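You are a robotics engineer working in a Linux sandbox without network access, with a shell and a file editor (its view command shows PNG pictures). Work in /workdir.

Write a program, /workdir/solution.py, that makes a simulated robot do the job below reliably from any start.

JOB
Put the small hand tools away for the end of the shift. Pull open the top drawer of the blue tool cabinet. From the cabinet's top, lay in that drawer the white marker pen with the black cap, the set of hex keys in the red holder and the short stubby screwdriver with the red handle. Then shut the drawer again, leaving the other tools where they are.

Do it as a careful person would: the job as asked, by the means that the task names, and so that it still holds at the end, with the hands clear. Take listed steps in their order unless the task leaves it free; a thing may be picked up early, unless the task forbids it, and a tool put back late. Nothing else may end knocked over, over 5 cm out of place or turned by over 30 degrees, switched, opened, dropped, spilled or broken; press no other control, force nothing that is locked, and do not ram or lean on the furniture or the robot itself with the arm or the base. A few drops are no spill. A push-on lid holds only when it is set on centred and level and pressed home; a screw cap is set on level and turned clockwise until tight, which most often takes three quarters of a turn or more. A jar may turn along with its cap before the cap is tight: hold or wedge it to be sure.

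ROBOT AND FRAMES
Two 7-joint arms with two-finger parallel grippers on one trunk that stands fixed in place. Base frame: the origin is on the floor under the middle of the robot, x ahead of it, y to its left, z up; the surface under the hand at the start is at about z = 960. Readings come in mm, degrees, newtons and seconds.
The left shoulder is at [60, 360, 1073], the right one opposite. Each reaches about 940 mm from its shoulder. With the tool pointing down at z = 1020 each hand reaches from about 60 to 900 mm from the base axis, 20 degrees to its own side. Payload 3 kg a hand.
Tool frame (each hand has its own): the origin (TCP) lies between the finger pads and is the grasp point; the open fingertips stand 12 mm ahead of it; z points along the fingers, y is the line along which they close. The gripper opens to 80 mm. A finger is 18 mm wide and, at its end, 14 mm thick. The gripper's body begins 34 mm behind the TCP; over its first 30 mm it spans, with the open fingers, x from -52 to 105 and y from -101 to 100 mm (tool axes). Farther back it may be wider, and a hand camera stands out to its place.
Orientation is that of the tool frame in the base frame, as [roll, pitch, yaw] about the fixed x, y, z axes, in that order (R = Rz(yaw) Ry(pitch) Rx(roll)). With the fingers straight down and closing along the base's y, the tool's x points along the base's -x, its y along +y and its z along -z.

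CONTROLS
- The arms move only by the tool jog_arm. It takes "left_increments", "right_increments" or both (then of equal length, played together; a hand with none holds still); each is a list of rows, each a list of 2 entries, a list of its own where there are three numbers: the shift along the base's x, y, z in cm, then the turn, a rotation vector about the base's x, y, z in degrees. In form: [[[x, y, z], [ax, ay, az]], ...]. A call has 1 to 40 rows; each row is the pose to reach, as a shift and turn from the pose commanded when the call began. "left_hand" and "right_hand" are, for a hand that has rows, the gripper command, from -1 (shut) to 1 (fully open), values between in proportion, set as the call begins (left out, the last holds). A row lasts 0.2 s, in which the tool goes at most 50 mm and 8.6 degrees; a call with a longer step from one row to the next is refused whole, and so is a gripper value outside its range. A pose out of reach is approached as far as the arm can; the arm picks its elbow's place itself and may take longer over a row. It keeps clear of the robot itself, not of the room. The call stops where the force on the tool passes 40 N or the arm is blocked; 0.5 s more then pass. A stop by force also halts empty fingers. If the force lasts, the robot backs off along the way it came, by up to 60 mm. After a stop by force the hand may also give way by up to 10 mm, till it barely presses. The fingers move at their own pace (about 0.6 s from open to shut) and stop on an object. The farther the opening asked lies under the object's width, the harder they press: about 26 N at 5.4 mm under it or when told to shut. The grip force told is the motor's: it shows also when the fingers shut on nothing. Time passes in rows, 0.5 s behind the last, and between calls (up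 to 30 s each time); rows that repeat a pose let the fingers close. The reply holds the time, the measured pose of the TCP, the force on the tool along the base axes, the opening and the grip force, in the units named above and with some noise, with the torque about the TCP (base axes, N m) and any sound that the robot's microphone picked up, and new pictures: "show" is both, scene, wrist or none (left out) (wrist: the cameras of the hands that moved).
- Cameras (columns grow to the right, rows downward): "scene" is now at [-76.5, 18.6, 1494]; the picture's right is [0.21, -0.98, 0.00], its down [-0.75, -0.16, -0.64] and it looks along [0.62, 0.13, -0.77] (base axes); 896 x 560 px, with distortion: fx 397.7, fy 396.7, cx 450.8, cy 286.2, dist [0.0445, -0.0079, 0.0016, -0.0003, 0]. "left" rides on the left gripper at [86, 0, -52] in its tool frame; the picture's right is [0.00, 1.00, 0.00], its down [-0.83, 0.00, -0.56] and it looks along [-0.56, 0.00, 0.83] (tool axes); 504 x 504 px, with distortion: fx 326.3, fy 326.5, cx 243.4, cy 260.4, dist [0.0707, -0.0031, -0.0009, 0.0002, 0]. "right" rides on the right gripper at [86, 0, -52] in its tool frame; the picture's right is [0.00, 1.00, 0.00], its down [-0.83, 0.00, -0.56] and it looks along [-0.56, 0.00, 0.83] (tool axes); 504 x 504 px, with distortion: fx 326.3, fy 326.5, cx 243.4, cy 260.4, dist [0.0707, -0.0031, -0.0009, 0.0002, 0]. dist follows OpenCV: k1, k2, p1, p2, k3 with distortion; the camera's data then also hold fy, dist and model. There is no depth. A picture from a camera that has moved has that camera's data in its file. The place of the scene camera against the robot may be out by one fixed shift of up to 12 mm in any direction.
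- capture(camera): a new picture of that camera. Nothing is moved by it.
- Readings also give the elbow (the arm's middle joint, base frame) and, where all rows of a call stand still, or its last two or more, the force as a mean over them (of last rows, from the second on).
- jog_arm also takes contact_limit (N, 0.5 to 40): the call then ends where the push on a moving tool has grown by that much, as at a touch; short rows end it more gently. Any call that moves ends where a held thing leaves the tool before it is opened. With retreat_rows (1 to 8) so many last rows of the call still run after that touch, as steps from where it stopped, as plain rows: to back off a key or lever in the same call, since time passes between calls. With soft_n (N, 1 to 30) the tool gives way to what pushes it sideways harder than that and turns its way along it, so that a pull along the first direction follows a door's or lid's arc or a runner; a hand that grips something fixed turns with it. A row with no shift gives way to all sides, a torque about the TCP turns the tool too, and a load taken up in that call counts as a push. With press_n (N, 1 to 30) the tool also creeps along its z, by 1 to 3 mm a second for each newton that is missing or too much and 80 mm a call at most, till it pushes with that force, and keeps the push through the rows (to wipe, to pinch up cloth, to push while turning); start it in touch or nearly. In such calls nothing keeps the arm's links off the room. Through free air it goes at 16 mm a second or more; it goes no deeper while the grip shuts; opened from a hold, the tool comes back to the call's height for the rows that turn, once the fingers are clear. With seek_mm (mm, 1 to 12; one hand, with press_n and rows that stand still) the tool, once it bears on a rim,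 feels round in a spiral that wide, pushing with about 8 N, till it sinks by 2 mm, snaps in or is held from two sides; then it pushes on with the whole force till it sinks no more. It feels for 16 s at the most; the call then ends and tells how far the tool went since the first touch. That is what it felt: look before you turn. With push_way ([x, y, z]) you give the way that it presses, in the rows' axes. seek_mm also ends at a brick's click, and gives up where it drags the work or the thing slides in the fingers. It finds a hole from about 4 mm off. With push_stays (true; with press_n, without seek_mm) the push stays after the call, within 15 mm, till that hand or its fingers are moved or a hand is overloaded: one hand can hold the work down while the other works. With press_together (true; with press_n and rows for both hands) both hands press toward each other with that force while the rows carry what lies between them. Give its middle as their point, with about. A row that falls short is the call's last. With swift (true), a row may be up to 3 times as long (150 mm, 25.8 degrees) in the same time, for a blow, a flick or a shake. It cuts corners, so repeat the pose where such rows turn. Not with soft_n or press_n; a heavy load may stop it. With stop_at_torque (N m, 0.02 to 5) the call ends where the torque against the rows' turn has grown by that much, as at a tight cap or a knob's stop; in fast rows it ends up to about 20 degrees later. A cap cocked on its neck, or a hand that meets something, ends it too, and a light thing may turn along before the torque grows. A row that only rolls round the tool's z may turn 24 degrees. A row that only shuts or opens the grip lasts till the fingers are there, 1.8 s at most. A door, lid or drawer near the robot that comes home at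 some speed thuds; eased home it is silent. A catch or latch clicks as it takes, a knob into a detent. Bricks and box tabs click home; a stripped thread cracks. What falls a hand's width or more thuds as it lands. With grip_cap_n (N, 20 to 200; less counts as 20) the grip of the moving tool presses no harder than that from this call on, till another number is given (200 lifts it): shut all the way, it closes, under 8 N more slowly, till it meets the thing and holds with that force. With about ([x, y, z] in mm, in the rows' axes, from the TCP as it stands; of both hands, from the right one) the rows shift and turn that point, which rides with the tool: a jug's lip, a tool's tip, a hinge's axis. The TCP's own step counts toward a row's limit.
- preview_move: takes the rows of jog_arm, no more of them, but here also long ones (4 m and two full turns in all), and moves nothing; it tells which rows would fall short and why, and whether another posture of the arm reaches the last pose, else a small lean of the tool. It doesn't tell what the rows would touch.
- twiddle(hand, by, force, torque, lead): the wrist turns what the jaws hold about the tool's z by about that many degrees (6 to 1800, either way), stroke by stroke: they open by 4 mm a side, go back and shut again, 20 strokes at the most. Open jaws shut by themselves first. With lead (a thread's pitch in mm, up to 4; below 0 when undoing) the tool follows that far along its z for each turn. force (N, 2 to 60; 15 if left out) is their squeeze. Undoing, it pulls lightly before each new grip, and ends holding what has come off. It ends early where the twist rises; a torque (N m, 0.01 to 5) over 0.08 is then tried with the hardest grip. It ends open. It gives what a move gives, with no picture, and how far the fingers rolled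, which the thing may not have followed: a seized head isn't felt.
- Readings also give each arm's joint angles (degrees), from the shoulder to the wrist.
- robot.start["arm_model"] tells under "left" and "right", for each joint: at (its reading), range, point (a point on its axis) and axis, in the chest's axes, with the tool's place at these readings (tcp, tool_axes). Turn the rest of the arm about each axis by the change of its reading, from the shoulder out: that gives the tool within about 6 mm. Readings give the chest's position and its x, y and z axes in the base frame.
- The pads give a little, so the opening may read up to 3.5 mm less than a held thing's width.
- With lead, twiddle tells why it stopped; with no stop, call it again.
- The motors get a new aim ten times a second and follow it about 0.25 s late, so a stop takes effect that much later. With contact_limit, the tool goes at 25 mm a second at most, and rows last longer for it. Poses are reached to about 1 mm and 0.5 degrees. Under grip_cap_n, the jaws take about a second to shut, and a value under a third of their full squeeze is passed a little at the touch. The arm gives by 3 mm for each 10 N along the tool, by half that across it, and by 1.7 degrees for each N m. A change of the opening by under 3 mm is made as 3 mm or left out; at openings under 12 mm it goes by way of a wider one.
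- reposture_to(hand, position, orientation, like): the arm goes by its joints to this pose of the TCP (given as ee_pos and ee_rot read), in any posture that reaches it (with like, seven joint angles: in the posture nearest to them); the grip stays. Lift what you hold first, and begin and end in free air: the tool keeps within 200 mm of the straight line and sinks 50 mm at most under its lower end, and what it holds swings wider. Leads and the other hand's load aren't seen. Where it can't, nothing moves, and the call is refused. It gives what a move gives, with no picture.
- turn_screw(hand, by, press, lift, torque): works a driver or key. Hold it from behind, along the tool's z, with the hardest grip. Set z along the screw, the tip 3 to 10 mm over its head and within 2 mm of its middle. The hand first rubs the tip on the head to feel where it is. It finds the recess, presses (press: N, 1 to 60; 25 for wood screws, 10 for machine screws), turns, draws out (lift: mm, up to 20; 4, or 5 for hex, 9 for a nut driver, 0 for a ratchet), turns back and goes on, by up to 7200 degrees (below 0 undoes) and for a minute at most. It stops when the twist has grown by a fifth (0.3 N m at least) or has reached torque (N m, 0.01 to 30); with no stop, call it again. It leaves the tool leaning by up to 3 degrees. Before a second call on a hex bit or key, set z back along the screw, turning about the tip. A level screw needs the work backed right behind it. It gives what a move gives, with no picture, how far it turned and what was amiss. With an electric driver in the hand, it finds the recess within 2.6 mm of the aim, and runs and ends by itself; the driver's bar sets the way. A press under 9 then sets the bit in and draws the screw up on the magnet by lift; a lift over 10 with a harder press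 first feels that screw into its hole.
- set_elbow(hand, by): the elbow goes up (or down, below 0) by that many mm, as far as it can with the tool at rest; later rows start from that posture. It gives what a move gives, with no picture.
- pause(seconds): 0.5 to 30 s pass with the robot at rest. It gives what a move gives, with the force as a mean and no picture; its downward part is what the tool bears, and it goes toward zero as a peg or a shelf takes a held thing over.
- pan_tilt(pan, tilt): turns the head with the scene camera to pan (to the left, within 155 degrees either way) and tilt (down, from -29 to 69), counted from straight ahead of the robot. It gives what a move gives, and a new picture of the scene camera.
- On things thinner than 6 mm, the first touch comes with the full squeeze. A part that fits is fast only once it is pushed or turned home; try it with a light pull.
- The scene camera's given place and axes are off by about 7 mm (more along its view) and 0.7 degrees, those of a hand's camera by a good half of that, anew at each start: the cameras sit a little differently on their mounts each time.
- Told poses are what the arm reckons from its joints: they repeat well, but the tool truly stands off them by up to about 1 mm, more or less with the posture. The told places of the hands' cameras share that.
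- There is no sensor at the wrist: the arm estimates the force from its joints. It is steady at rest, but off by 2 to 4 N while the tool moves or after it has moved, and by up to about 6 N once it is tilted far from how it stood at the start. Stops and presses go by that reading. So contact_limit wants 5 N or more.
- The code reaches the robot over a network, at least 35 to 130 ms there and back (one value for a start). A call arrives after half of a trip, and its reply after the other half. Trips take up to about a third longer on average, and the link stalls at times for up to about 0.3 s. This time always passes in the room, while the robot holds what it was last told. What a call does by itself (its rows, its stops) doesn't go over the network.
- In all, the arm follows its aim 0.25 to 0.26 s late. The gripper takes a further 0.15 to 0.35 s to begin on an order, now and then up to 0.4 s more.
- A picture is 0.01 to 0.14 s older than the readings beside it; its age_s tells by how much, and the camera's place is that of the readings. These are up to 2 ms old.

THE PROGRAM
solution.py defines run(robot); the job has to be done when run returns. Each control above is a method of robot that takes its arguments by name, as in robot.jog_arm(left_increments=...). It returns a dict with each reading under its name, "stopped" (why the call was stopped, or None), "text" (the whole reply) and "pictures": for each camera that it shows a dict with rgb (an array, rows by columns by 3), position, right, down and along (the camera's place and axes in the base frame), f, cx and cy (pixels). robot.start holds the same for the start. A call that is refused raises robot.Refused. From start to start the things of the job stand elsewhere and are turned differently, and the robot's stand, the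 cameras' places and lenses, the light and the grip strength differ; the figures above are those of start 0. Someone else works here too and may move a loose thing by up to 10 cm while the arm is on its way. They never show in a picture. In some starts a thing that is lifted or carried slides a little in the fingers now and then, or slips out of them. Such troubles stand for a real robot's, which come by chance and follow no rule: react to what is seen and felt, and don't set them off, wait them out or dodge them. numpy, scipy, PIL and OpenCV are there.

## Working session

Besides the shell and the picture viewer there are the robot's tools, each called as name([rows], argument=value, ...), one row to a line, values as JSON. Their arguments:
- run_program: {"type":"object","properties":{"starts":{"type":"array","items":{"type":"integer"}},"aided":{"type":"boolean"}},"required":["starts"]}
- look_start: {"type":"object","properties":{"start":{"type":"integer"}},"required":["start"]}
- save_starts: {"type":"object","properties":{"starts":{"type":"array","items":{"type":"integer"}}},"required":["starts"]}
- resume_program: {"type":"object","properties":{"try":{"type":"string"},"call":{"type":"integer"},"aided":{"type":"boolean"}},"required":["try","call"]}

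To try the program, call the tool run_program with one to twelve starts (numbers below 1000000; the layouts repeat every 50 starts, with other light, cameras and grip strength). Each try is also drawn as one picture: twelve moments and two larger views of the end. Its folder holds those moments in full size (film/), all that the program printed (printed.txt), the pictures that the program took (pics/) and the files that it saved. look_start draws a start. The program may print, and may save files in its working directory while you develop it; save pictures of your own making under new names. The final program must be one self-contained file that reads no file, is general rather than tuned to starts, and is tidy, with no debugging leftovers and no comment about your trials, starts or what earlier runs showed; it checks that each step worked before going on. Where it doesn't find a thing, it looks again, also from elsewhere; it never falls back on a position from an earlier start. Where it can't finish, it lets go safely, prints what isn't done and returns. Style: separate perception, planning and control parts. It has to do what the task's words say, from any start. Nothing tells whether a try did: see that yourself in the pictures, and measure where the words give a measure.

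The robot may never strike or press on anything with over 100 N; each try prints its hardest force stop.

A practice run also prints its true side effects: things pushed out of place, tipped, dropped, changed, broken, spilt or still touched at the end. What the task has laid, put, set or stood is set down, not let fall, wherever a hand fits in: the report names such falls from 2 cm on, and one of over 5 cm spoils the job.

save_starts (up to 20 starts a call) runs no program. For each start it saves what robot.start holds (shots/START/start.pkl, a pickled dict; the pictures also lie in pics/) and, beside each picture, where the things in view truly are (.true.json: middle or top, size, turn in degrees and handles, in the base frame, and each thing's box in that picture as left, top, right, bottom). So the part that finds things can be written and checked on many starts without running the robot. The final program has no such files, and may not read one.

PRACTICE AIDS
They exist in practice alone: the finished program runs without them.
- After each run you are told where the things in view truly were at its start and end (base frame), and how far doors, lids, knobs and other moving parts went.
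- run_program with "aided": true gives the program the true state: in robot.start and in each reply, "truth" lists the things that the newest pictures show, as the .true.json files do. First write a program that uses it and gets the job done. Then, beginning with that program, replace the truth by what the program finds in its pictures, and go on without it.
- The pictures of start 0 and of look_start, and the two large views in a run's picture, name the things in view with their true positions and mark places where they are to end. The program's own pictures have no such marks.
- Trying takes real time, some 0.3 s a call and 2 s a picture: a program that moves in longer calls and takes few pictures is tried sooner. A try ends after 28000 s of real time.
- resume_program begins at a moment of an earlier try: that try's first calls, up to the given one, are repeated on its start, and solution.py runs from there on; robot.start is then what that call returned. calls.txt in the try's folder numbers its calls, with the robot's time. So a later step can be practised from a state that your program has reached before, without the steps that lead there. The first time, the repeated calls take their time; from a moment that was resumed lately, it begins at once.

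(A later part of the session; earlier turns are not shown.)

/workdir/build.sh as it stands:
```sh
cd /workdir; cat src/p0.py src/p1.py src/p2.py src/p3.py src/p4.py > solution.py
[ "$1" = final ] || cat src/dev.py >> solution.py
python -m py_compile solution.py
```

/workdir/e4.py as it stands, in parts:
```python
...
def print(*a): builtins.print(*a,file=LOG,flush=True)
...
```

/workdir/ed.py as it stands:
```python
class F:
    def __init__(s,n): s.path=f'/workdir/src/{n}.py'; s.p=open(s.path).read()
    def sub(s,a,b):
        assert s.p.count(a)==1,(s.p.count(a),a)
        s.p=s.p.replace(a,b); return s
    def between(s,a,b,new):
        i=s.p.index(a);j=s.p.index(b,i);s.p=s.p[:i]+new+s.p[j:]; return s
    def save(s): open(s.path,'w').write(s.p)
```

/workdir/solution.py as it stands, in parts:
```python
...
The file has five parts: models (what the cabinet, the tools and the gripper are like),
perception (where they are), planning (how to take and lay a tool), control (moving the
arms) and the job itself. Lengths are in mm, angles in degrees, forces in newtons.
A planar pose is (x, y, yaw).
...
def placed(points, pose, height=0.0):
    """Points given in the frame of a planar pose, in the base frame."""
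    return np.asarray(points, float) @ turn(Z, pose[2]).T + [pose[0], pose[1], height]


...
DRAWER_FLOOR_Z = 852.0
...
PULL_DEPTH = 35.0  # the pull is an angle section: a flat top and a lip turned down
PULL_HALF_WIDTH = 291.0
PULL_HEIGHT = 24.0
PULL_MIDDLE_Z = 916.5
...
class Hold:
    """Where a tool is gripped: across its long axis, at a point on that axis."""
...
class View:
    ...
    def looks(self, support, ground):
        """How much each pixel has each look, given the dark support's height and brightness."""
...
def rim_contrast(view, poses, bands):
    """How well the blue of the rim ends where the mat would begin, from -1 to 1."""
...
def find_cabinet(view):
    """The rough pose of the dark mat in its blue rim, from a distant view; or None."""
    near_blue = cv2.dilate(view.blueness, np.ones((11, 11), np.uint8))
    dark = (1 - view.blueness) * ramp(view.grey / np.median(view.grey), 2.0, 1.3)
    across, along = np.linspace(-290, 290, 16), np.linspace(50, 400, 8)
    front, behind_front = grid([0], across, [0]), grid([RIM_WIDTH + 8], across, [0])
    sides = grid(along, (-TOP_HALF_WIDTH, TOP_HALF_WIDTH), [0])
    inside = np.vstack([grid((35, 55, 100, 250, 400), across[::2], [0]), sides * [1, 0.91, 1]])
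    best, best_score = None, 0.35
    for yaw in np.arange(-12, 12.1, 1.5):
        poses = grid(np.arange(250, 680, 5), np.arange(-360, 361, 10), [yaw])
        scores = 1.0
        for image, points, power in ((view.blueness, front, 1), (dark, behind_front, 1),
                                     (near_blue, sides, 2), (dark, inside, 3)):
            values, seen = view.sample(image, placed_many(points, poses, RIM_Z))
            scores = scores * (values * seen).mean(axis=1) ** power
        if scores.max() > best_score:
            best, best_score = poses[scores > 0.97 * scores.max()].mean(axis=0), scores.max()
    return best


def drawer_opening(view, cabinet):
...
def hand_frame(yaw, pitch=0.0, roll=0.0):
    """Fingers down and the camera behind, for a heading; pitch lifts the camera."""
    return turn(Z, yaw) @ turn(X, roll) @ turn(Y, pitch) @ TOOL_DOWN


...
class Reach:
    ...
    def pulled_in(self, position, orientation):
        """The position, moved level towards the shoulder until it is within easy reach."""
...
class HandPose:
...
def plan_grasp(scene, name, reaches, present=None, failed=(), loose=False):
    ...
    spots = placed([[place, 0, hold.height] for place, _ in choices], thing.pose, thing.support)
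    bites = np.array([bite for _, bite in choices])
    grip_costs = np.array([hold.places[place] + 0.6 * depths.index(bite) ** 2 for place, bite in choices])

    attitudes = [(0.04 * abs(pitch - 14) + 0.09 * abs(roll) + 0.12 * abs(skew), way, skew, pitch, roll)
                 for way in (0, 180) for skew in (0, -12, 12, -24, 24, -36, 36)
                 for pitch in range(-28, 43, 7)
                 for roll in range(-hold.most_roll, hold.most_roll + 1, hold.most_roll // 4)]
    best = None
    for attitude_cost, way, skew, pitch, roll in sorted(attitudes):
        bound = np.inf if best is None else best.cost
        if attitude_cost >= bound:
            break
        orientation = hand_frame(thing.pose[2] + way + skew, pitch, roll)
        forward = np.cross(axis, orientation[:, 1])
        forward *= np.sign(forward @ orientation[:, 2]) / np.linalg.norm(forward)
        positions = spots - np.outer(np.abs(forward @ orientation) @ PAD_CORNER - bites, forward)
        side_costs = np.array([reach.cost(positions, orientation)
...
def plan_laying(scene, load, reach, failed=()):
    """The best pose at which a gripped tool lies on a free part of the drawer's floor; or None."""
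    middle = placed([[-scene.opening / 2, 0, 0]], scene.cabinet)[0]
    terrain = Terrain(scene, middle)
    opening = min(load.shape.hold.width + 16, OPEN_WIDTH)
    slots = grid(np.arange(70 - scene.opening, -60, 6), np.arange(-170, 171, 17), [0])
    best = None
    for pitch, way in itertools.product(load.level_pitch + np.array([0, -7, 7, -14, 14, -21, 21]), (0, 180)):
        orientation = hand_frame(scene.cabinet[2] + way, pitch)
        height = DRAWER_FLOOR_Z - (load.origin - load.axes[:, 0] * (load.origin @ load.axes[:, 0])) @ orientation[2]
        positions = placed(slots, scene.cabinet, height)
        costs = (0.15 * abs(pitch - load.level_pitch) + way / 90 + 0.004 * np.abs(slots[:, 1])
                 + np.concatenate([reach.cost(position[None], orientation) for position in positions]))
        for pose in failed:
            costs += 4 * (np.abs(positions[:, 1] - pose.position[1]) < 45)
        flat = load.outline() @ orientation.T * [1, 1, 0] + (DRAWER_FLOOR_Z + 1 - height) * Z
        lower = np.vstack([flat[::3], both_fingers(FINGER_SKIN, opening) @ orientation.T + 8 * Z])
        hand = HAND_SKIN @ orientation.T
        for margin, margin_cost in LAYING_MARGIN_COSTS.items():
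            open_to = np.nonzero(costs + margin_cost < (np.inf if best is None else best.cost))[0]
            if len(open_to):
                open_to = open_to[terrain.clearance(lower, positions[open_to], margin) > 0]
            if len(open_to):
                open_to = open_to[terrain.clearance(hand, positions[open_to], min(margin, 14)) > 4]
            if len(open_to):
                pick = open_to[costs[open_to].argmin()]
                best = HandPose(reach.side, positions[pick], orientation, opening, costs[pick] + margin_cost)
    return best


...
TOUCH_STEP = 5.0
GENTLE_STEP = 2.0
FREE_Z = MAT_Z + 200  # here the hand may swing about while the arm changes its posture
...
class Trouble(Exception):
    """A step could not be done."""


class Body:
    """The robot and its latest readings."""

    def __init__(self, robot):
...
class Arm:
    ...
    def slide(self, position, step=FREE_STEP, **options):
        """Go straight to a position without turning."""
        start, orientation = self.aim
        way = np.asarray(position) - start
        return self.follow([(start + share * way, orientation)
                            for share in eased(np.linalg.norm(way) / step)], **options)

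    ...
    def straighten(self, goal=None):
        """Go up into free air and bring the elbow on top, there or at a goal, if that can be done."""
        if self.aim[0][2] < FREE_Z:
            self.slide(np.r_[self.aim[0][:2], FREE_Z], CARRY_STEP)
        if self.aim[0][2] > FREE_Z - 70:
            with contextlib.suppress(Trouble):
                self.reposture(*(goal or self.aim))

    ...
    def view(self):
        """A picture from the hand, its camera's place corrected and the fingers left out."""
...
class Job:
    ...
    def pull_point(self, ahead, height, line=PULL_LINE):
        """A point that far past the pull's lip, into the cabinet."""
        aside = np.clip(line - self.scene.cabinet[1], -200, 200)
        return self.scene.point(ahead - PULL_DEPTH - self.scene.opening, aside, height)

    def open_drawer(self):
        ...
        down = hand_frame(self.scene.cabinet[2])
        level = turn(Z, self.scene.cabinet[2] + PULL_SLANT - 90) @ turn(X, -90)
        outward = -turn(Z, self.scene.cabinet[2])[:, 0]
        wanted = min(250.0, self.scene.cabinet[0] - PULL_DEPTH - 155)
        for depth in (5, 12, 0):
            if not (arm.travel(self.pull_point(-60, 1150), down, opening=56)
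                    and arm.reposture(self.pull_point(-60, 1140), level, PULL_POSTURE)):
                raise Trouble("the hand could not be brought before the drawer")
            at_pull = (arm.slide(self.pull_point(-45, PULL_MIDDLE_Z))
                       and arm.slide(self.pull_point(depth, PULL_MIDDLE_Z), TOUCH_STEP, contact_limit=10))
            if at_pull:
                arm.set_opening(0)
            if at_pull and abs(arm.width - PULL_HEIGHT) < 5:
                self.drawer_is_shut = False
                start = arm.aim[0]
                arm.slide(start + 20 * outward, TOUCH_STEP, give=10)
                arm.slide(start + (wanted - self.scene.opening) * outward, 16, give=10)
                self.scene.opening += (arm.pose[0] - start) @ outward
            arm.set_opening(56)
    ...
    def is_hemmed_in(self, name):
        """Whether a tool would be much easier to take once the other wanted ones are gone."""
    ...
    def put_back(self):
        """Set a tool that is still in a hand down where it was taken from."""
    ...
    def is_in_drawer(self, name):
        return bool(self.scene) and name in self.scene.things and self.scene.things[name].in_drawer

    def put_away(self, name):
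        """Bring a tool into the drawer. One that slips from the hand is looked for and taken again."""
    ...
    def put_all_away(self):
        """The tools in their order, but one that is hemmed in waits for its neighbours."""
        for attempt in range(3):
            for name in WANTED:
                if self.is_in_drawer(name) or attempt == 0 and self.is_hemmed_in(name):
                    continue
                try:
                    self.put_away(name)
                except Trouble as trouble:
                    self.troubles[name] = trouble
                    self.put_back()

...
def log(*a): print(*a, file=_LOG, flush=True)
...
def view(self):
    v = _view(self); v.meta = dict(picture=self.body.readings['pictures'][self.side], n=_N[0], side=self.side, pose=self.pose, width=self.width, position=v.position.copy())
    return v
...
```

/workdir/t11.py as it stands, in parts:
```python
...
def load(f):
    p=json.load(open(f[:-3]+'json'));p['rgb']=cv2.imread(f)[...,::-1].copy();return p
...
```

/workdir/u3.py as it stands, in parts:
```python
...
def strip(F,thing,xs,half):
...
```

```bash
cd /workdir && grep -n -B8 -A5 "STOP" runs/029_start76/log.txt | grep -B8 -A5 -E "STOP" | grep -v "changed by as much" | awk '/40 N|passed|force on the tool (is|was|passed)/{f=1} {print}' | cut -c1-260 | grep -B8 -A5 "STOP" | head -40; for s in 1 65 76 79 67; do echo == $s; sed -n '/^SETUP/,$p' runs/029_start$s/log.txt | grep -E "^(SETUP|PLAN.*push\[|BOT|SEEK.*XX)" | uniq | cut -c1-110; done
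```

```text
206-SEEK stubby screwdriver
207-SHUT_DRAWER
208-  #148 t318.6 r n8 [123.0, 19.5, 1046.6] [-180, 20, -180] F[-2, -2, 1] w0.0 q[66, -29, 21, 152, -12, 55, 92]   
209-  #149 t320.4 r n6 [123.1, 20.0, 964.8] [-180, 20, -180] F[-1, -3, 0] w0.0 q[63, -20, 24, 157, -18, 42, 100]   
210-  #150 t323.2 r n11 [122.7, 20.6, 924.6] [-180, 20, -180] F[-2, -3, 1] w0.0 q[60, -14, 27, 158, -24, 35, 106] cl10  
211-  #151 t328.2 r n22 [226.9, 20.2, 924.7] [-180, 20, -180] F[-6, -1, 2] w0.0 q[50, -10, 20, 156, -32, 30, 97] cl20  
212-  #152 t333.3 r n22 [336.1, 19.9, 924.5] [-180, 20, -180] F[-7, -4, 4] w0.0 q[42, -2, 14, 148, -37, 27, 87] cl20  
213-  #153 t335.5 r n8 [366.3, 19.8, 924.7] [-180, 20, -180] F[-7, -2, 2] w0.0 q[40, 1, 12, 145, -38, 27, 85] cl20  
214:  #154 t339.3 r n22 [393.7, 20.0, 925.1] [-180, 20, -180] F[-2, -1, 1] w0.0 q[38, 3, 11, 142, -37, 27, 82] cl12 STOP stopped in row 17 (right hand): the force on the tool passed its limit at 40 N (the readings are from after the stop); the commanded pose i
216-  #156 t343.1 r n6 [354.1, 20.3, 925.1] [-179, 20, -180] F[-2, -1, 0] w0.0 q[40, 0, 13, 146, -37, 27, 86]   stops so far: 1, the hardest at 40 N
217-  #157 t345.0 r n7 [354.0, 20.2, 1047.1] [-179, 20, -180] F[-2, -1, 2] w0.0 q[43, -15, 13, 142, -20, 43, 69]   stops so far: 1, the hardest at 40 N
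218-PUT_BACK
219-PUT_BACK
220-  #158 t349.4 r n19 [420.3, -559.6, 1242.4] [180, 0, 180] F[0, -2, 2] w80.1 q[31, -40, -42, 119, -25, 92, -5]   stops so far: 1, the hardest at 40 N
== 1
SETUP DONE [668.0, 18.0] [678.0, 18.0, 968.0] -90.0
PLAN left c1.3 p0 r0 k-90 gap-9 at[668.2, 19.4, 990.5] push[-74, -67, 0]
BOT7 mark True m0.79 s0.48 d[5, 2, -1] e[-10, -1]
PLAN right c1.3 p0 r0 k-75 gap-9 at[674.1, 6.3, 990.5] push[-100, -1, 0]
PLAN right c1.4 p0 r0 k-75 gap-9 at[674.8, 13.2, 990.5] push[-100, 0, 0]
BOT12 mark True m0.89 s0.60 d[-1, -1, 1] e[0, 0]
BOT15 mark True m0.61 s0.67 d[-2, -3, 2] e[1, -3]
BOT18 hex  True m0.86 s0.85 d[-1, -2, -1] e[1, 2]
BOT21 stub True m0.46 s1.00 d[1, -1, -3] e[-1, -3]
== 65
SETUP DONE [612.0, 28.0] [601.0, 27.0, 970.0] -95.0
PLAN left c1.2 p0 r0 k-90 gap-9 at[611.4, 28.4, 990.5] push[-76, -65, 0]
PLAN left c10.3 p14 r12 k12 gap4 at[597.9, -0.9, 984.7] push[-35, -6, 0]
PLAN left c9.1 p14 r8 k12 gap4 at[597.6, -2.1, 984.8] push[-10, -1, 0]
BOT7 mark True m0.76 s0.99 d[0, 0, 1] e[2, 1]
PLAN left c1.1 p0 r0 k60 gap-9 at[593.4, 30.0, 990.5] push[-8, -100, 0]
BOT10 mark True m0.91 s0.57 d[2, 1, 0] e[-1, 0]
BOT13 mark True m0.64 s1.00 d[-1, 0, -1] e[1, -1]
BOT16 hex  True m0.59 s0.73 d[0, -1, 0] e[0, 0]
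BOT19 stub True m0.86 s0.93 d[-1, 1, 2] e[0, 1]
== 76
SETUP DONE [876.0, -124.0] [877.0, -123.0, 974.0] 88.0
BOT7 mark True m0.71 s0.67 d[-1, 0, -1] e[-2, -3]
BOT10 hex  True m0.67 s0.76 d[0, 0, 1] e[1, -1]
PLAN right c5.5 p14 r18 k0 gap14 at[872.0, -151.5, 989.2] push[-60, -4, 0]
PLAN right c5.4 p14 r18 k0 gap14 at[870.7, -151.3, 989.2] push[-60, -4, 0]
BOT13 stub True m0.90 s1.00 d[0, -1, 0] e[-4, -1]
PLAN right c4.6 p42 r12 k0 gap14 at[859.6, -150.4, 986.1] push[-35, 3, 0]
PLAN right c4.6 p42 r6 k0 gap14 at[858.7, -149.0, 986.3] push[-59, 8, 0]
BOT16 stub True m0.76 s0.93 d[1, -1, 0] e[-5, 1]
BOT19 stub True m0.87 s1.00 d[5, 4, -5] e[-2, 2]
== 79
SETUP DONE [672.0, 23.0] [663.0, 27.0, 970.0] 65.0
BOT10 mark True m0.55 s0.96 d[-2, 2, 1] e[1, 3]
BOT13 hex  True m-0.10 s0.81 d[0, 3, -1] e[0, 0]
PLAN right c7.9 p35 r-6 k-24 gap14 at[823.8, 44.0, 986.4] push[22, -28, 0]
PLAN right c7.5 p35 r-6 k-24 gap14 at[824.3, 44.4, 986.4] push[21, -28, 0]
BOT17 stub True m0.94 s0.79 d[-2, 0, -1] e[1, 1]
BOT20 stub True m0.97 s0.79 d[1, -3, 2] e[1, 1]
BOT25 stub True m0.94 s0.88 d[-1, 3, 2] e[2, -1]
== 67
SETUP DONE [872.0, -7.0] [872.0, -8.0, 974.0] -84.0
PLAN right c1.6 p14 r0 k0 gap14 at[542.9, -314.7, 984.9] push[4, 35, 0]
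PLAN right c1.6 p14 r0 k0 gap14 at[541.5, -315.8, 984.9] push[4, 35, 0]
BOT10 mark True m0.52 s0.92 d[0, 1, 1] e[-1, -2]
BOT13 mark True m0.54 s0.75 d[-1, -2, -1] e[-1, 0]
BOT16 hex  True m0.30 s0.93 d[2, 1, -1] e[0, 1]
PLAN left c8.0 p-28 r18 k12 gap14 at[861.9, 20.0, 989.7] push[-34, -9, 0]
PLAN left c5.0 p42 r0 k-90 gap-18 at[868.5, 19.2, 1008.3] push[-71, -70, 0]
PLAN left c9.7 p-28 r18 k12 gap14 at[865.4, 18.4, 989.7] push[-59, -13, 0]
PLAN left c5.0 p42 r-0 k75 gap-18 at[868.9, 17.6, 1008.3] push[-60, 1, 0]
BOT21 stub True m0.78 s0.31 d[-1, 2, -1] e[-2, -2]
PLAN left c7.2 p-28 r12 k12 gap14 at[854.8, 18.0, 986.2] push[-33, -11, 0]
PLAN left c7.2 p-28 r12 k12 gap14 at[857.1, 15.6, 986.2] push[-33, -12, 0]
BOT24 stub True m0.88 s1.00 d[-3, -1, -4] e[1, -2]
BOT27 stub True m0.62 s1.00 d[-1, 0, 0] e[0, -1]
```

```bash
cd /workdir && python - <<'E'
from ed import F
f=F('p3'); f.sub('GENTLE_STEP = 2.0\n','GENTLE_STEP = 2.0\nCREEP_STEP = 1.2\n').save()
f=F('p4')
f.sub('arm.slide(home - 25 * inward, TOUCH_STEP, contact_limit=20)','arm.slide(home - 16 * inward, TOUCH_STEP, contact_limit=20)')
f.sub('arm.slide(home + 20 * inward, GENTLE_STEP, contact_limit=force)','arm.slide(home + 20 * inward, CREEP_STEP, contact_limit=force)')
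f.save()
E
sh build.sh final; awk 'length>105{print FILENAME":"FNR": "length": "$0}' src/p[0-4].py; python -m pyflakes solution.py 2>&1 | head; python - <<'E'
import re,ast
s=open('/workdir/solution.py').read()
names=set()
for n in ast.walk(ast.parse(s)):
    if isinstance(n,(ast.FunctionDef,ast.ClassDef)): names.add(n.name)
    if isinstance(n,ast.Name) and isinstance(n.ctx,ast.Store): names.add(n.id)
    if isinstance(n,ast.Attribute) and isinstance(n.ctx,ast.Store): names.add(n.attr)
    if isinstance(n,ast.arg): names.add(n.arg)
print([n for n in names if len(re.findall(r'\b'+n+r'\b',s))<2])
print(len(s.split('\n')), '\n\n\n\n' in s)
E
```

```text
src/p0.py:234: 121:                    hold=Hold(9, 18, {-2: 0, -14: 0.3, 8: 0.6, -28: 1, 30: 1.4, -42: 2}, (5.5, 4, 2.5, 1), (0, -3.5), 16),
src/p1.py:101: 108:         around = cv2.morphologyEx(cv2.blur(bottom, (3, 3)), cv2.MORPH_OPEN, np.ones((span, span), np.uint8))
src/p1.py:187: 107:                      poses[rim_contrast(view, poses, (3, 6)).argmax()], ((2, 0.3), (1, 0.15), (0.5, 0.08)))
src/p1.py:279: 107:         self.looks = view.looks(support, max(float(np.median(values[seen])), 15.0) if seen.any() else 45.0)
src/p1.py:366: 106:             streaks = self.view.streaks(*placed([tip.start, tip.end], fit.pose, self.support), tip.radius)
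src/p2.py:184: 106:     grip_costs = np.array([hold.places[place] + 0.6 * depths.index(bite) ** 2 for place, bite in choices])
src/p2.py:311: 106:         return np.vstack([self.shape.outline, self.shape.outline * [1, 1, 0]]) @ self.axes.T + self.origin
src/p2.py:333: 109:     for pitch, way in itertools.product(load.level_pitch + np.array([0, -7, 7, -14, 14, -21, 21]), (0, 180)):
src/p2.py:335: 116:         height = DRAWER_FLOOR_Z - (load.origin - load.axes[:, 0] * (load.origin @ load.axes[:, 0])) @ orientation[2]
src/p2.py:352: 109:                 best = HandPose(reach.side, positions[pick], orientation, opening, costs[pick] + margin_cost)
src/p3.py:119: 106:             self.straighten((self.reach.pulled_in(np.r_[position[:2], FREE_Z], orientation), orientation))
src/p4.py:123: 106:                        and arm.slide(self.pull_point(depth, PULL_MIDDLE_Z), TOUCH_STEP, contact_limit=10))
python3.13: No module named pyflakes
['PULL_HALF_WIDTH']
1628 True
```

```bash
cd /workdir && python - <<'E'
from ed import F
f=F('p0')
f.sub('PULL_HALF_WIDTH = 291.0\n','')
f.sub('''hold=Hold(9, 18, {-2: 0, -14: 0.3, 8: 0.6, -28: 1, 30: 1.4, -42: 2}, (5.5, 4, 2.5, 1), (0, -3.5), 16),''','''hold=Hold(9, 18, {-2: 0, -14: 0.3, 8: 0.6, -28: 1, 30: 1.4, -42: 2},
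                             (5.5, 4, 2.5, 1), (0, -3.5), 16),''')
f.sub('''perception (where they are), planning (how to take and lay a tool), control (moving the
arms) and the job itself.''','''perception (where they are), planning (how to take and lay a tool), control (moving the
arms) and the job itself.''')
f.save()
f=F('p1')
f.sub('''        around = cv2.morphologyEx(cv2.blur(bottom, (3, 3)), cv2.MORPH_OPEN, np.ones((span, span), np.uint8))
''','''        around = cv2.morphologyEx(cv2.blur(bottom, (3, 3)), cv2.MORPH_OPEN,
                                  np.ones((span, span), np.uint8))
''')
f.sub('''                     poses[rim_contrast(view, poses, (3, 6)).argmax()], ((2, 0.3), (1, 0.15), (0.5, 0.08)))
''','''                     poses[rim_contrast(view, poses, (3, 6)).argmax()],
                     ((2, 0.3), (1, 0.15), (0.5, 0.08)))
''')
f.sub('''        self.looks = view.looks(support, max(float(np.median(values[seen])), 15.0) if seen.any() else 45.0)
''','''        brightness = max(float(np.median(values[seen])), 15.0) if seen.any() else 45.0
        self.looks = view.looks(support, brightness)
''')
f.sub('''            streaks = self.view.streaks(*placed([tip.start, tip.end], fit.pose, self.support), tip.radius)
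''','''            start, end = placed([tip.start, tip.end], fit.pose, self.support)
            streaks = self.view.streaks(start, end, tip.radius)
''')
f.save()
f=F('p2')
f.sub('''    grip_costs = np.array([hold.places[place] + 0.6 * depths.index(bite) ** 2 for place, bite in choices])
''','''    grip_costs = np.array([hold.places[place] + 0.6 * depths.index(bite) ** 2
                           for place, bite in choices])
''')
f.sub('''        return np.vstack([self.shape.outline, self.shape.outline * [1, 1, 0]]) @ self.axes.T + self.origin
''','''        points = np.vstack([self.shape.outline, self.shape.outline * [1, 1, 0]])
        return points @ self.axes.T + self.origin
''')
f.sub('''    for pitch, way in itertools.product(load.level_pitch + np.array([0, -7, 7, -14, 14, -21, 21]), (0, 180)):
        orientation = hand_frame(scene.cabinet[2] + way, pitch)
        height = DRAWER_FLOOR_Z - (load.origin - load.axes[:, 0] * (load.origin @ load.axes[:, 0])) @ orientation[2]
''','''    for slope, way in itertools.product((0, -7, 7, -14, 14, -21, 21), (0, 180)):
        orientation = hand_frame(scene.cabinet[2] + way, load.level_pitch + slope)
        height = DRAWER_FLOOR_Z - underside @ orientation[2]
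''')
f.sub('''    best = None
    for slope, way''','''    underside = load.origin - load.axes[:, 0] * (load.origin @ load.axes[:, 0])
    best = None
    for slope, way''')
f.sub('0.15 * abs(pitch - load.level_pitch) + way / 90','0.15 * abs(slope) + way / 90')
f.sub('''                best = HandPose(reach.side, positions[pick], orientation, opening, costs[pick] + margin_cost)
    return best

''' if f.p.endswith('    return best\n\n') else '''                best = HandPose(reach.side, positions[pick], orientation, opening, costs[pick] + margin_cost)
''','''                best = HandPose(reach.side, positions[pick], orientation, opening,
                                costs[pick] + margin_cost)
'''+('    return best\n\n' if f.p.endswith('    return best\n\n') else ''))
f.save()
f=F('p3')
f.sub('''            self.straighten((self.reach.pulled_in(np.r_[position[:2], FREE_Z], orientation), orientation))
''','''            overhead = self.reach.pulled_in(np.r_[position[:2], FREE_Z], orientation)
            self.straighten((overhead, orientation))
''')
f.sub('''    """A step could not be done."""

''','''    """A step could not be done."""


FAULTS = (Trouble, ArithmeticError, LookupError, ValueError, cv2.error)  # also of an unusable picture

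''')
f.save()
f=F('p4')
f.sub('''            at_pull = (arm.slide(self.pull_point(-45, PULL_MIDDLE_Z))
                       and arm.slide(self.pull_point(depth, PULL_MIDDLE_Z), TOUCH_STEP, contact_limit=10))
''','''            before, around = (self.pull_point(ahead, PULL_MIDDLE_Z) for ahead in (-45, depth))
            at_pull = arm.slide(before) and arm.slide(around, TOUCH_STEP, contact_limit=10)
''')
f.sub('''                if self.is_in_drawer(name) or attempt == 0 and self.is_hemmed_in(name):
                    continue
                try:
                    self.put_away(name)
                except Trouble as trouble:
''','''                try:
                    if not (self.is_in_drawer(name) or attempt == 0 and self.is_hemmed_in(name)):
                        self.put_away(name)
                except FAULTS as trouble:
''')
f.sub('''        except Trouble as trouble:
            self.troubles["job"]''','''        except FAULTS as trouble:
            self.troubles["job"]''')
f.sub('''            with contextlib.suppress(Trouble):
                self.put_back()''','''            with contextlib.suppress(*FAULTS):
                self.put_back()''')
f.save()
for i in range(5):
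    f=F(f'p{i}'); f.p=f.p.strip('\n')+('\n\n\n' if i<4 else '\n'); f.save()
f=F('dev')
f.p+='''_pa = Job.put_away
def _put_away(self, name):
    try: _pa(self, name)
    except Exception as e:
        log('FAULT', _tb.format_exc() if not isinstance(e, Trouble) else e); raise
Job.put_away = _put_away
'''
f.save()
E
sh build.sh final; awk 'length>104{print FILENAME":"FNR": "length}' src/p[0-4].py; python -c "
s=open('solution.py').read(); print('\n\n\n\n' in s, len(s.split('\n')))"; python tg.py 0 35; sh build.sh
```

```text
src/p2.py:309: 105
False 1638
0 
1 
2 r c4.6 p-28 r0 k0 o14 L2.3
3 
4 
5 
6 Traceback (most recent call last):
  File "/workdir/tg.py", line 18, in <module>
    t0=time.time();g=plan_grasp(sc,n,RE);sh=plan_shift(sc,n,RE,g.cost-2 if g else 99) if g is None or g.cost>5 else None;t=sc.things.pop(n);d=desc(g,t)+(f' SHIFT[{desc(sh[0],t)} {sh[1][:2].round()}]' if sh else '')
                                            ~~~~~~~~~~^^^^^^^^^^^^^^^^^^^^^^^^^^^^^^^
TypeError: plan_shift() missing 1 required positional argument: 'to_beat'
```

run_program(starts=[66,68,69,72,75,77,78,81,82,100,103,116], aided=true)

```text
start 66: the program ran to its end; ended at 254 s after 102 calls; force stops 0; side effects: none; picture: runs/030_start66/film.png
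truly, at the start (base frame, mm): top tool cabinet drawer middle [621.0, 0.0, 872.0], slid to 0.0 (shut 0.0, open 375.0); marker pen middle [599.0, -205.0, 969.0], turned -81.0 degrees; hex key set middle [787.0, -232.0, 974.0], turned 94.0 degrees; stubby screwdriver middle [895.0, 73.0, 976.0], turned -4.0 degrees; spirit level middle [673.0, 99.0, 986.0], turned -83.0 degrees; wire brush middle [538.0, 76.0, 980.0], turned -83.0 degrees; hex key middle [559.0, 298.0, 962.0], turned 7.0 degrees; flat screwdriver middle [782.0, 143.0, 975.0], turned -95.0 degrees
truly, at the end (base frame, mm): top tool cabinet drawer middle [621.0, 0.0, 872.0], slid to -0.0 (shut 0.0, open 375.0); marker pen middle [622.0, 0.0, 861.0], turned -180.0 degrees; hex key set middle [644.0, -104.0, 866.0], turned 0.0 degrees; stubby screwdriver middle [592.0, 81.0, 869.0], turned 180.0 degrees; hex key middle [559.0, 298.0, 962.0], turned 7.0 degrees
truly, parts that move: top tool cabinet drawer slides from 0 (shut) to 375 (open) mm: 0 at the start, 0 to 248.4 on the way, -0 at the end; second tool cabinet drawer slides from 0 (shut) to 375 (open) mm: 0 at the start, 0 to 0 on the way, 0 at the end; third tool cabinet drawer slides from 0 (shut) to 375 (open) mm: 0 at the start, 0 to 0 on the way, 0 at the end; fourth tool cabinet drawer slides from 0 (shut) to 375 (open) mm: 0 at the start, 0 to 0 on the way, 0 at the end
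The three tools are in the shut drawer.

start 68: the program ran to its end; ended at 250 s after 103 calls; force stops 0; side effects: none; picture: runs/030_start68/film.png
truly, at the start (base frame, mm): top tool cabinet drawer middle [521.0, 50.0, 872.0], slid to 0.0 (shut 0.0, open 375.0); marker pen middle [494.0, -198.0, 969.0], turned -34.0 degrees; hex key set middle [718.0, -180.0, 974.0], turned -165.0 degrees; stubby screwdriver middle [794.0, -6.0, 976.0], turned -14.0 degrees; wire brush middle [438.0, 126.0, 980.0], turned -83.0 degrees; spirit level middle [638.0, 121.0, 986.0], turned -83.0 degrees; hex key middle [459.0, 348.0, 962.0], turned 7.0 degrees; flat screwdriver middle [747.0, 165.0, 975.0], turned -95.0 degrees
truly, at the end (base frame, mm): top tool cabinet drawer middle [521.0, 50.0, 872.0], slid to -0.0 (shut 0.0, open 375.0); marker pen middle [502.0, 50.0, 861.0], turned 0.0 degrees; hex key set middle [499.0, -32.0, 866.0], turned 180.0 degrees; stubby screwdriver middle [485.0, -96.0, 869.0], turned 167.0 degrees; hex key middle [459.0, 348.0, 962.0], turned 7.0 degrees
truly, parts that move: top tool cabinet drawer slides from 0 (shut) to 375 (open) mm: 0 at the start, 0 to 197.4 on the way, -0 at the end; second tool cabinet drawer slides from 0 (shut) to 375 (open) mm: 0 at the start, 0 to 0 on the way, 0 at the end; third tool cabinet drawer slides from 0 (shut) to 375 (open) mm: 0 at the start, 0 to 0 on the way, 0 at the end; fourth tool cabinet drawer slides from 0 (shut) to 375 (open) mm: 0 at the start, 0 to 0 on the way, 0 at the end
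The three tools are in the shut drawer.

start 69: the program ran to its end; ended at 242 s after 103 calls; force stops 0; side effects: none; picture: runs/030_start69/film.png
truly, at the start (base frame, mm): top tool cabinet drawer middle [621.0, 0.0, 872.0], slid to 0.0 (shut 0.0, open 375.0); marker pen middle [625.0, -185.0, 969.0], turned 83.0 degrees; hex key set middle [732.0, -263.0, 974.0], turned -83.0 degrees; stubby screwdriver middle [696.0, -19.0, 976.0], turned 95.0 degrees; hex key middle [559.0, 298.0, 962.0], turned 7.0 degrees; spirit level middle [773.0, 99.0, 986.0], turned -83.0 degrees; wire brush middle [538.0, 76.0, 980.0], turned -82.0 degrees; flat screwdriver middle [882.0, 143.0, 975.0], turned -95.0 degrees
truly, at the end (base frame, mm): top tool cabinet drawer middle [621.0, 0.0, 872.0], slid to -0.0 (shut 0.0, open 375.0); marker pen middle [628.0, -2.0, 861.0], turned 0.0 degrees; hex key set middle [643.0, -102.0, 866.0], turned 180.0 degrees; stubby screwdriver middle [653.0, 86.0, 869.0], turned -1.0 degrees; hex key middle [559.0, 298.0, 962.0], turned 7.0 degrees
truly, parts that move: top tool cabinet drawer slides from 0 (shut) to 375 (open) mm: 0 at the start, 0 to 248.9 on the way, -0 at the end; second tool cabinet drawer slides from 0 (shut) to 375 (open) mm: 0 at the start, 0 to 0 on the way, 0 at the end; third tool cabinet drawer slides from 0 (shut) to 375 (open) mm: 0 at the start, 0 to 0 on the way, 0 at the end; fourth tool cabinet drawer slides from 0 (shut) to 375 (open) mm: 0 at the start, 0 to 0 on the way, 0 at the end
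The three tools are in the shut drawer.

start 72: the program ran to its end; ended at 217 s after 89 calls; force stops 0; side effects: none; picture: runs/030_start72/film.png
truly, at the start (base frame, mm): top tool cabinet drawer middle [571.0, 0.0, 872.0], slid to 0.0 (shut 0.0, open 375.0); marker pen middle [489.0, -199.0, 969.0], turned -70.0 degrees; hex key set middle [617.0, -281.0, 974.0], turned 132.0 degrees; stubby screwdriver middle [778.0, -121.0, 976.0], turned -177.0 degrees; wire brush middle [488.0, 76.0, 980.0], turned -82.0 degrees; spirit level middle [643.0, 99.0, 986.0], turned -83.0 degrees; hex key middle [509.0, 298.0, 962.0], turned 7.0 degrees; flat screwdriver middle [752.0, 143.0, 975.0], turned -95.0 degrees
truly, at the end (base frame, mm): top tool cabinet drawer middle [571.0, 0.0, 872.0], slid to -0.0 (shut 0.0, open 375.0); marker pen middle [578.0, 2.0, 861.0], turned 180.0 degrees; hex key set middle [582.0, 104.0, 866.0], turned -179.0 degrees; stubby screwdriver middle [596.0, -99.0, 869.0], turned -2.0 degrees; hex key middle [509.0, 298.0, 962.0], turned 7.0 degrees
truly, parts that move: top tool cabinet drawer slides from 0 (shut) to 375 (open) mm: 0 at the start, 0 to 247 on the way, -0 at the end; second tool cabinet drawer slides from 0 (shut) to 375 (open) mm: 0 at the start, 0 to 0 on the way, 0 at the end; third tool cabinet drawer slides from 0 (shut) to 375 (open) mm: 0 at the start, 0 to 0 on the way, 0 at the end; fourth tool cabinet drawer slides from 0 (shut) to 375 (open) mm: 0 at the start, 0 to 0 on the way, 0 at the end
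The three tools are in the shut drawer.

start 75: the program ran to its end; ended at 254 s after 107 calls; force stops 0; side effects: none; picture: runs/030_start75/film.png
truly, at the start (base frame, mm): top tool cabinet drawer middle [521.0, 50.0, 872.0], slid to 0.0 (shut 0.0, open 375.0); marker pen middle [590.0, -184.0, 969.0], turned 126.0 degrees; hex key set middle [784.0, -173.0, 974.0], turned 56.0 degrees; stubby screwdriver middle [691.0, 18.0, 976.0], turned 66.0 degrees; spirit level middle [599.0, 149.0, 986.0], turned -83.0 degrees; flat screwdriver middle [708.0, 193.0, 975.0], turned -95.0 degrees; wire brush middle [438.0, 126.0, 980.0], turned -83.0 degrees; hex key middle [459.0, 348.0, 962.0], turned 7.0 degrees
truly, at the end (base frame, mm): top tool cabinet drawer middle [521.0, 50.0, 872.0], slid to -0.0 (shut 0.0, open 375.0); marker pen middle [504.0, 51.0, 861.0], turned 180.0 degrees; hex key set middle [495.0, 135.0, 866.0], turned 0.0 degrees; stubby screwdriver middle [502.0, -61.0, 868.0], turned -1.0 degrees; hex key middle [459.0, 348.0, 962.0], turned 7.0 degrees
truly, parts that move: top tool cabinet drawer slides from 0 (shut) to 375 (open) mm: 0 at the start, 0 to 200.1 on the way, -0 at the end; second tool cabinet drawer slides from 0 (shut) to 375 (open) mm: 0 at the start, 0 to 0 on the way, 0 at the end; third tool cabinet drawer slides from 0 (shut) to 375 (open) mm: 0 at the start, 0 to 0 on the way, 0 at the end; fourth tool cabinet drawer slides from 0 (shut) to 375 (open) mm: 0 at the start, 0 to 0 on the way, 0 at the end
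The three tools are in the shut drawer.

start 77: the program ran to its end; ended at 236 s after 96 calls; force stops 0; side effects: none; picture: runs/030_start77/film.png
truly, at the start (base frame, mm): top tool cabinet drawer middle [571.0, 50.0, 872.0], slid to 0.0 (shut 0.0, open 375.0); marker pen middle [689.0, -212.0, 969.0], turned 173.0 degrees; hex key set middle [787.0, -135.0, 974.0], turned 7.0 degrees; stubby screwdriver middle [823.0, 45.0, 976.0], turned 79.0 degrees; wire brush middle [488.0, 126.0, 980.0], turned -82.0 degrees; hex key middle [509.0, 348.0, 962.0], turned 7.0 degrees; spirit level middle [621.0, 149.0, 986.0], turned -83.0 degrees; flat screwdriver middle [731.0, 193.0, 975.0], turned -95.0 degrees
truly, at the end (base frame, mm): top tool cabinet drawer middle [571.0, 50.0, 872.0], slid to -0.0 (shut 0.0, open 375.0); marker pen middle [569.0, 51.0, 861.0], turned 180.0 degrees; hex key set middle [593.0, -52.0, 866.0], turned -180.0 degrees; stubby screwdriver middle [627.0, 119.0, 869.0], turned -1.0 degrees; hex key middle [509.0, 348.0, 962.0], turned 7.0 degrees
truly, parts that move: top tool cabinet drawer slides from 0 (shut) to 375 (open) mm: 0 at the start, 0 to 247 on the way, -0 at the end; second tool cabinet drawer slides from 0 (shut) to 375 (open) mm: 0 at the start, 0 to 0 on the way, 0 at the end; third tool cabinet drawer slides from 0 (shut) to 375 (open) mm: 0 at the start, 0 to 0 on the way, 0 at the end; fourth tool cabinet drawer slides from 0 (shut) to 375 (open) mm: 0 at the start, 0 to 0 on the way, 0 at the end
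The three tools are in the shut drawer.

start 78: the program ran to its end; ended at 220 s after 94 calls; force stops 0; side effects: none; picture: runs/030_start78/film.png
truly, at the start (base frame, mm): top tool cabinet drawer middle [521.0, 50.0, 872.0], slid to 0.0 (shut 0.0, open 375.0); marker pen middle [473.0, -167.0, 969.0], turned 120.0 degrees; hex key set middle [816.0, -74.0, 974.0], turned -86.0 degrees; stubby screwdriver middle [740.0, 4.0, 976.0], turned 109.0 degrees; spirit level middle [575.0, 149.0, 986.0], turned -83.0 degrees; flat screwdriver middle [684.0, 193.0, 975.0], turned -95.0 degrees; hex key middle [459.0, 348.0, 962.0], turned 7.0 degrees; wire brush middle [438.0, 126.0, 980.0], turned -83.0 degrees
truly, at the end (base frame, mm): top tool cabinet drawer middle [521.0, 50.0, 872.0], slid to -0.0 (shut 0.0, open 375.0); marker pen middle [500.0, 54.0, 861.0], turned 180.0 degrees; hex key set middle [484.0, -18.0, 866.0], turned 0.0 degrees; stubby screwdriver middle [500.0, 153.0, 869.0], turned -1.0 degrees; hex key middle [459.0, 348.0, 962.0], turned 7.0 degrees
truly, parts that move: top tool cabinet drawer slides from 0 (shut) to 375 (open) mm: 0 at the start, 0 to 196.3 on the way, -0 at the end; second tool cabinet drawer slides from 0 (shut) to 375 (open) mm: 0 at the start, 0 to 0 on the way, 0 at the end; third tool cabinet drawer slides from 0 (shut) to 375 (open) mm: 0 at the start, 0 to 0 on the way, 0 at the end; fourth tool cabinet drawer slides from 0 (shut) to 375 (open) mm: 0 at the start, 0 to 0 on the way, 0 at the end
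The three tools are in the shut drawer.

start 81: the program ran to its end; ended at 253 s after 107 calls; force stops 0; side effects: none; picture: runs/030_start81/film.png
truly, at the start (base frame, mm): top tool cabinet drawer middle [571.0, 0.0, 872.0], slid to 0.0 (shut 0.0, open 375.0); marker pen middle [469.0, -173.0, 969.0], turned -99.0 degrees; hex key set middle [707.0, -168.0, 974.0], turned 3.0 degrees; stubby screwdriver middle [839.0, -277.0, 976.0], turned 85.0 degrees; spirit level middle [613.0, 99.0, 986.0], turned -83.0 degrees; wire brush middle [488.0, 76.0, 980.0], turned -82.0 degrees; flat screwdriver middle [722.0, 143.0, 975.0], turned -95.0 degrees; hex key middle [509.0, 298.0, 962.0], turned 7.0 degrees
truly, at the end (base frame, mm): top tool cabinet drawer middle [571.0, 0.0, 872.0], slid to -0.0 (shut 0.0, open 375.0); marker pen middle [573.0, -1.0, 861.0], turned -180.0 degrees; hex key set middle [558.0, 100.0, 866.0], turned 0.0 degrees; stubby screwdriver middle [527.0, -85.0, 869.0], turned 179.0 degrees; hex key middle [509.0, 298.0, 962.0], turned 7.0 degrees
truly, parts that move: top tool cabinet drawer slides from 0 (shut) to 375 (open) mm: 0 at the start, 0 to 247.7 on the way, -0 at the end; second tool cabinet drawer slides from 0 (shut) to 375 (open) mm: 0 at the start, 0 to 0 on the way, 0 at the end; third tool cabinet drawer slides from 0 (shut) to 375 (open) mm: 0 at the start, 0 to 0 on the way, 0 at the end; fourth tool cabinet drawer slides from 0 (shut) to 375 (open) mm: 0 at the start, 0 to 0 on the way, 0 at the end
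The three tools are in the shut drawer.

start 82: the program ran to its end; ended at 257 s after 100 calls; force stops 0; side effects: none; picture: runs/030_start82/film.png
truly, at the start (base frame, mm): top tool cabinet drawer middle [571.0, 50.0, 872.0], slid to 0.0 (shut 0.0, open 375.0); marker pen middle [509.0, -99.0, 969.0], turned 139.0 degrees; hex key set middle [825.0, -255.0, 974.0], turned -170.0 degrees; stubby screwdriver middle [844.0, 141.0, 976.0], turned -114.0 degrees; spirit level middle [633.0, 149.0, 986.0], turned -83.0 degrees; hex key middle [509.0, 348.0, 962.0], turned 7.0 degrees; flat screwdriver middle [742.0, 193.0, 975.0], turned -95.0 degrees; wire brush middle [488.0, 126.0, 980.0], turned -83.0 degrees
truly, at the end (base frame, mm): top tool cabinet drawer middle [571.0, 50.0, 872.0], slid to -0.0 (shut 0.0, open 375.0); marker pen middle [574.0, 53.0, 861.0], turned 180.0 degrees; hex key set middle [595.0, -47.0, 866.0], turned 0.0 degrees; stubby screwdriver middle [560.0, 156.0, 869.0], turned 3.0 degrees; hex key middle [509.0, 348.0, 962.0], turned 7.0 degrees
truly, parts that move: top tool cabinet drawer slides from 0 (shut) to 375 (open) mm: 0 at the start, 0 to 248.9 on the way, -0 at the end; second tool cabinet drawer slides from 0 (shut) to 375 (open) mm: 0 at the start, 0 to 0 on the way, 0 at the end; third tool cabinet drawer slides from 0 (shut) to 375 (open) mm: 0 at the start, 0 to 0 on the way, 0 at the end; fourth tool cabinet drawer slides from 0 (shut) to 375 (open) mm: 0 at the start, 0 to 0 on the way, 0 at the end
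The three tools are in the shut drawer.

start 100: the program ran to its end; ended at 233 s after 94 calls; force stops 0; side effects: none; picture: runs/030_start100/film.png
truly, at the start (base frame, mm): top tool cabinet drawer middle [571.0, 0.0, 872.0], slid to 0.0 (shut 0.0, open 375.0); marker pen middle [495.0, -148.0, 969.0], turned 73.0 degrees; hex key set middle [769.0, -87.0, 974.0], turned -72.0 degrees; stubby screwdriver middle [635.0, -200.0, 976.0], turned -95.0 degrees; wire brush middle [488.0, 76.0, 980.0], turned -82.0 degrees; spirit level middle [646.0, 99.0, 986.0], turned -83.0 degrees; hex key middle [509.0, 298.0, 962.0], turned 7.0 degrees; flat screwdriver middle [755.0, 143.0, 975.0], turned -95.0 degrees; second tool cabinet drawer middle [571.0, 0.0, 779.0], slid to 0.0 (shut 0.0, open 375.0)
truly, at the end (base frame, mm): top tool cabinet drawer middle [571.0, 0.0, 872.0], slid to -0.0 (shut 0.0, open 375.0); marker pen middle [574.0, -2.0, 861.0], turned 0.0 degrees; hex key set middle [560.0, -105.0, 866.0], turned 0.0 degrees; stubby screwdriver middle [564.0, 99.0, 869.0], turned 178.0 degrees; hex key middle [509.0, 298.0, 962.0], turned 7.0 degrees
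truly, parts that move: top tool cabinet drawer slides from 0 (shut) to 375 (open) mm: 0 at the start, 0 to 247.5 on the way, -0 at the end; second tool cabinet drawer slides from 0 (shut) to 375 (open) mm: 0 at the start, 0 to 0 on the way, 0 at the end; third tool cabinet drawer slides from 0 (shut) to 375 (open) mm: 0 at the start, 0 to 0 on the way, 0 at the end; fourth tool cabinet drawer slides from 0 (shut) to 375 (open) mm: 0 at the start, 0 to 0 on the way, 0 at the end
The three tools are in the shut drawer.

start 103: the program ran to its end; ended at 364 s after 142 calls; force stops 0; side effects: none; picture: runs/030_start103/film.png
truly, at the start (base frame, mm): top tool cabinet drawer middle [571.0, 50.0, 872.0], slid to 0.0 (shut 0.0, open 375.0); marker pen middle [525.0, -191.0, 969.0], turned -39.0 degrees; hex key set middle [670.0, -176.0, 974.0], turned 86.0 degrees; stubby screwdriver middle [853.0, -249.0, 976.0], turned -38.0 degrees; spirit level middle [688.0, 118.0, 986.0], turned -83.0 degrees; wire brush middle [488.0, 126.0, 980.0], turned -83.0 degrees; hex key middle [509.0, 348.0, 962.0], turned 7.0 degrees; flat screwdriver middle [797.0, 162.0, 975.0], turned -95.0 degrees; second tool cabinet drawer middle [571.0, 50.0, 779.0], slid to 0.0 (shut 0.0, open 375.0)
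truly, at the end (base frame, mm): top tool cabinet drawer middle [571.0, 50.0, 872.0], slid to -0.0 (shut 0.0, open 375.0); hex key middle [509.0, 348.0, 962.0], turned 7.0 degrees
truly, parts that move: top tool cabinet drawer slides from 0 (shut) to 375 (open) mm: 0 at the start, 0 to 246.2 on the way, -0 at the end; second tool cabinet drawer slides from 0 (shut) to 375 (open) mm: 0 at the start, 0 to 0 on the way, 0 at the end; third tool cabinet drawer slides from 0 (shut) to 375 (open) mm: 0 at the start, 0 to 0 on the way, 0 at the end; fourth tool cabinet drawer slides from 0 (shut) to 375 (open) mm: 0 at the start, 0 to 0 on the way, 0 at the end
The three tools are in the shut drawer.

start 116: the program ran to its end; ended at 268 s after 114 calls; force stops 0; side effects: none; picture: runs/030_start116/film.png
truly, at the start (base frame, mm): top tool cabinet drawer middle [621.0, 0.0, 872.0], slid to 0.0 (shut 0.0, open 375.0); marker pen middle [599.0, -205.0, 969.0], turned -81.0 degrees; hex key set middle [787.0, -232.0, 974.0], turned 94.0 degrees; stubby screwdriver middle [895.0, 73.0, 976.0], turned -4.0 degrees; spirit level middle [673.0, 99.0, 986.0], turned -83.0 degrees; hex key middle [559.0, 298.0, 962.0], turned 7.0 degrees; flat screwdriver middle [782.0, 143.0, 975.0], turned -95.0 degrees; wire brush middle [538.0, 76.0, 980.0], turned -83.0 degrees
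truly, at the end (base frame, mm): top tool cabinet drawer middle [621.0, 0.0, 872.0], slid to -0.0 (shut 0.0, open 375.0); marker pen middle [644.0, -71.0, 861.0], turned 178.0 degrees; hex key set middle [646.0, -99.0, 866.0], turned 178.0 degrees; stubby screwdriver middle [676.0, -68.0, 884.0], turned -83.0 degrees; hex key middle [559.0, 298.0, 962.0], turned 7.0 degrees
truly, parts that move: top tool cabinet drawer slides from 0 (shut) to 375 (open) mm: 0 at the start, 0 to 248.8 on the way, -0 at the end; second tool cabinet drawer slides from 0 (shut) to 375 (open) mm: 0 at the start, 0 to 0 on the way, 0 at the end; third tool cabinet drawer slides from 0 (shut) to 375 (open) mm: 0 at the start, 0 to 0 on the way, 0 at the end; fourth tool cabinet drawer slides from 0 (shut) to 375 (open) mm: 0 at the start, 0 to 0 on the way, 0 at the end
The three tools are in the shut drawer.
```

```bash
cd /workdir && python sm.py 030 103; python sm.py 030 116; grep -E "^SEE.*drawer" runs/030_start103/log.txt | tail -3 | cut -c1-200; echo; grep -E "^SEE.*drawer|^LOWER|^LAY" runs/030_start116/log.txt | cut -c1-200; grep -c FAULT runs/030*/log.txt | grep -v ":0"
```

```text
030_start103 
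  MARK [r c1.1 p14] BOT3 m0.63 e[0,0] low1.5 
  HEX [r c1.4 p14] BOT6 m0.90 e[0,0] low-0.1 
  STUB [r c1.9 p14] BOT9 m0.74 e[0,-1] SLIP[337.4,152.6,1053.0] str RESURVEY str str RESURVEY str str RESURVEY 
  STUB str str RESURVEY str str RESURVEY str noplan str 
030_start116 
  MARK [r c1.8 p14 gap10] BOT4 m0.84 e[0,-1] low-0.1 
  HEX [r c1.6 p14] BOT7 m0.79 e[-1,1] SLIP[786.2,-234.2,1048.8] [r c2.0 p14] BOT10 m0.68 e[0,0] low0.5 
  STUB str [l c2.7 p35] BOT13 m0.68 e[-1,0] SLIP[352.9,72.6,1003.0] low130.9 SEE14:stub(9,-1,12)m0.45 str str str 
SEE17 update drawer 243 hex  e[-2, 2, 0] m0.88 | stub:- | mark e[-1, 3, -1] m0.81 0.1s cab [440.2, 50.1, -0.2]
SEE19 update drawer 243 hex  e[-3, 1, -1] m0.83 | stub:- | mark e[-2, 5, -1] m0.69 0.1s cab [440.2, 50.1, -0.2]
SEE21 update drawer 244 hex  e[0, 2, -1] m0.95 | stub e[4, 1, 5] m0.65 s0.5 u1.3 | mark e[0, 3, 0] m0.92 0.1s cab [440.2, 50.1, -0.2]

SEE1 update drawer 248  0.0s cab [489.2, -1.8, -0.3]
LAY_DOWN
LOWER -0.1
SEE5 update drawer 250 mark e[-4, -2, 2] m0.82 0.0s cab [490.7, 0.7, -0.3]
LAY_DOWN
LOWER 0.5
SEE11 update drawer 254 hex  e[-4, 0, 0] m0.76 | mark e[-3, -2, -1] m0.91 0.0s cab [494.2, 3.7, -0.3]
LAY_DOWN
LOWER 130.9
SEE14 update drawer 245 hex  e[0, -1, 0] m0.58 | stub e[9, -1, 12] m0.45 u1.7 | mark e[-1, 0, -5] m0.93 s0.3 0.3s cab [489.2, 4.2, -0.3]
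runs/030_start103/log.txt:2
```

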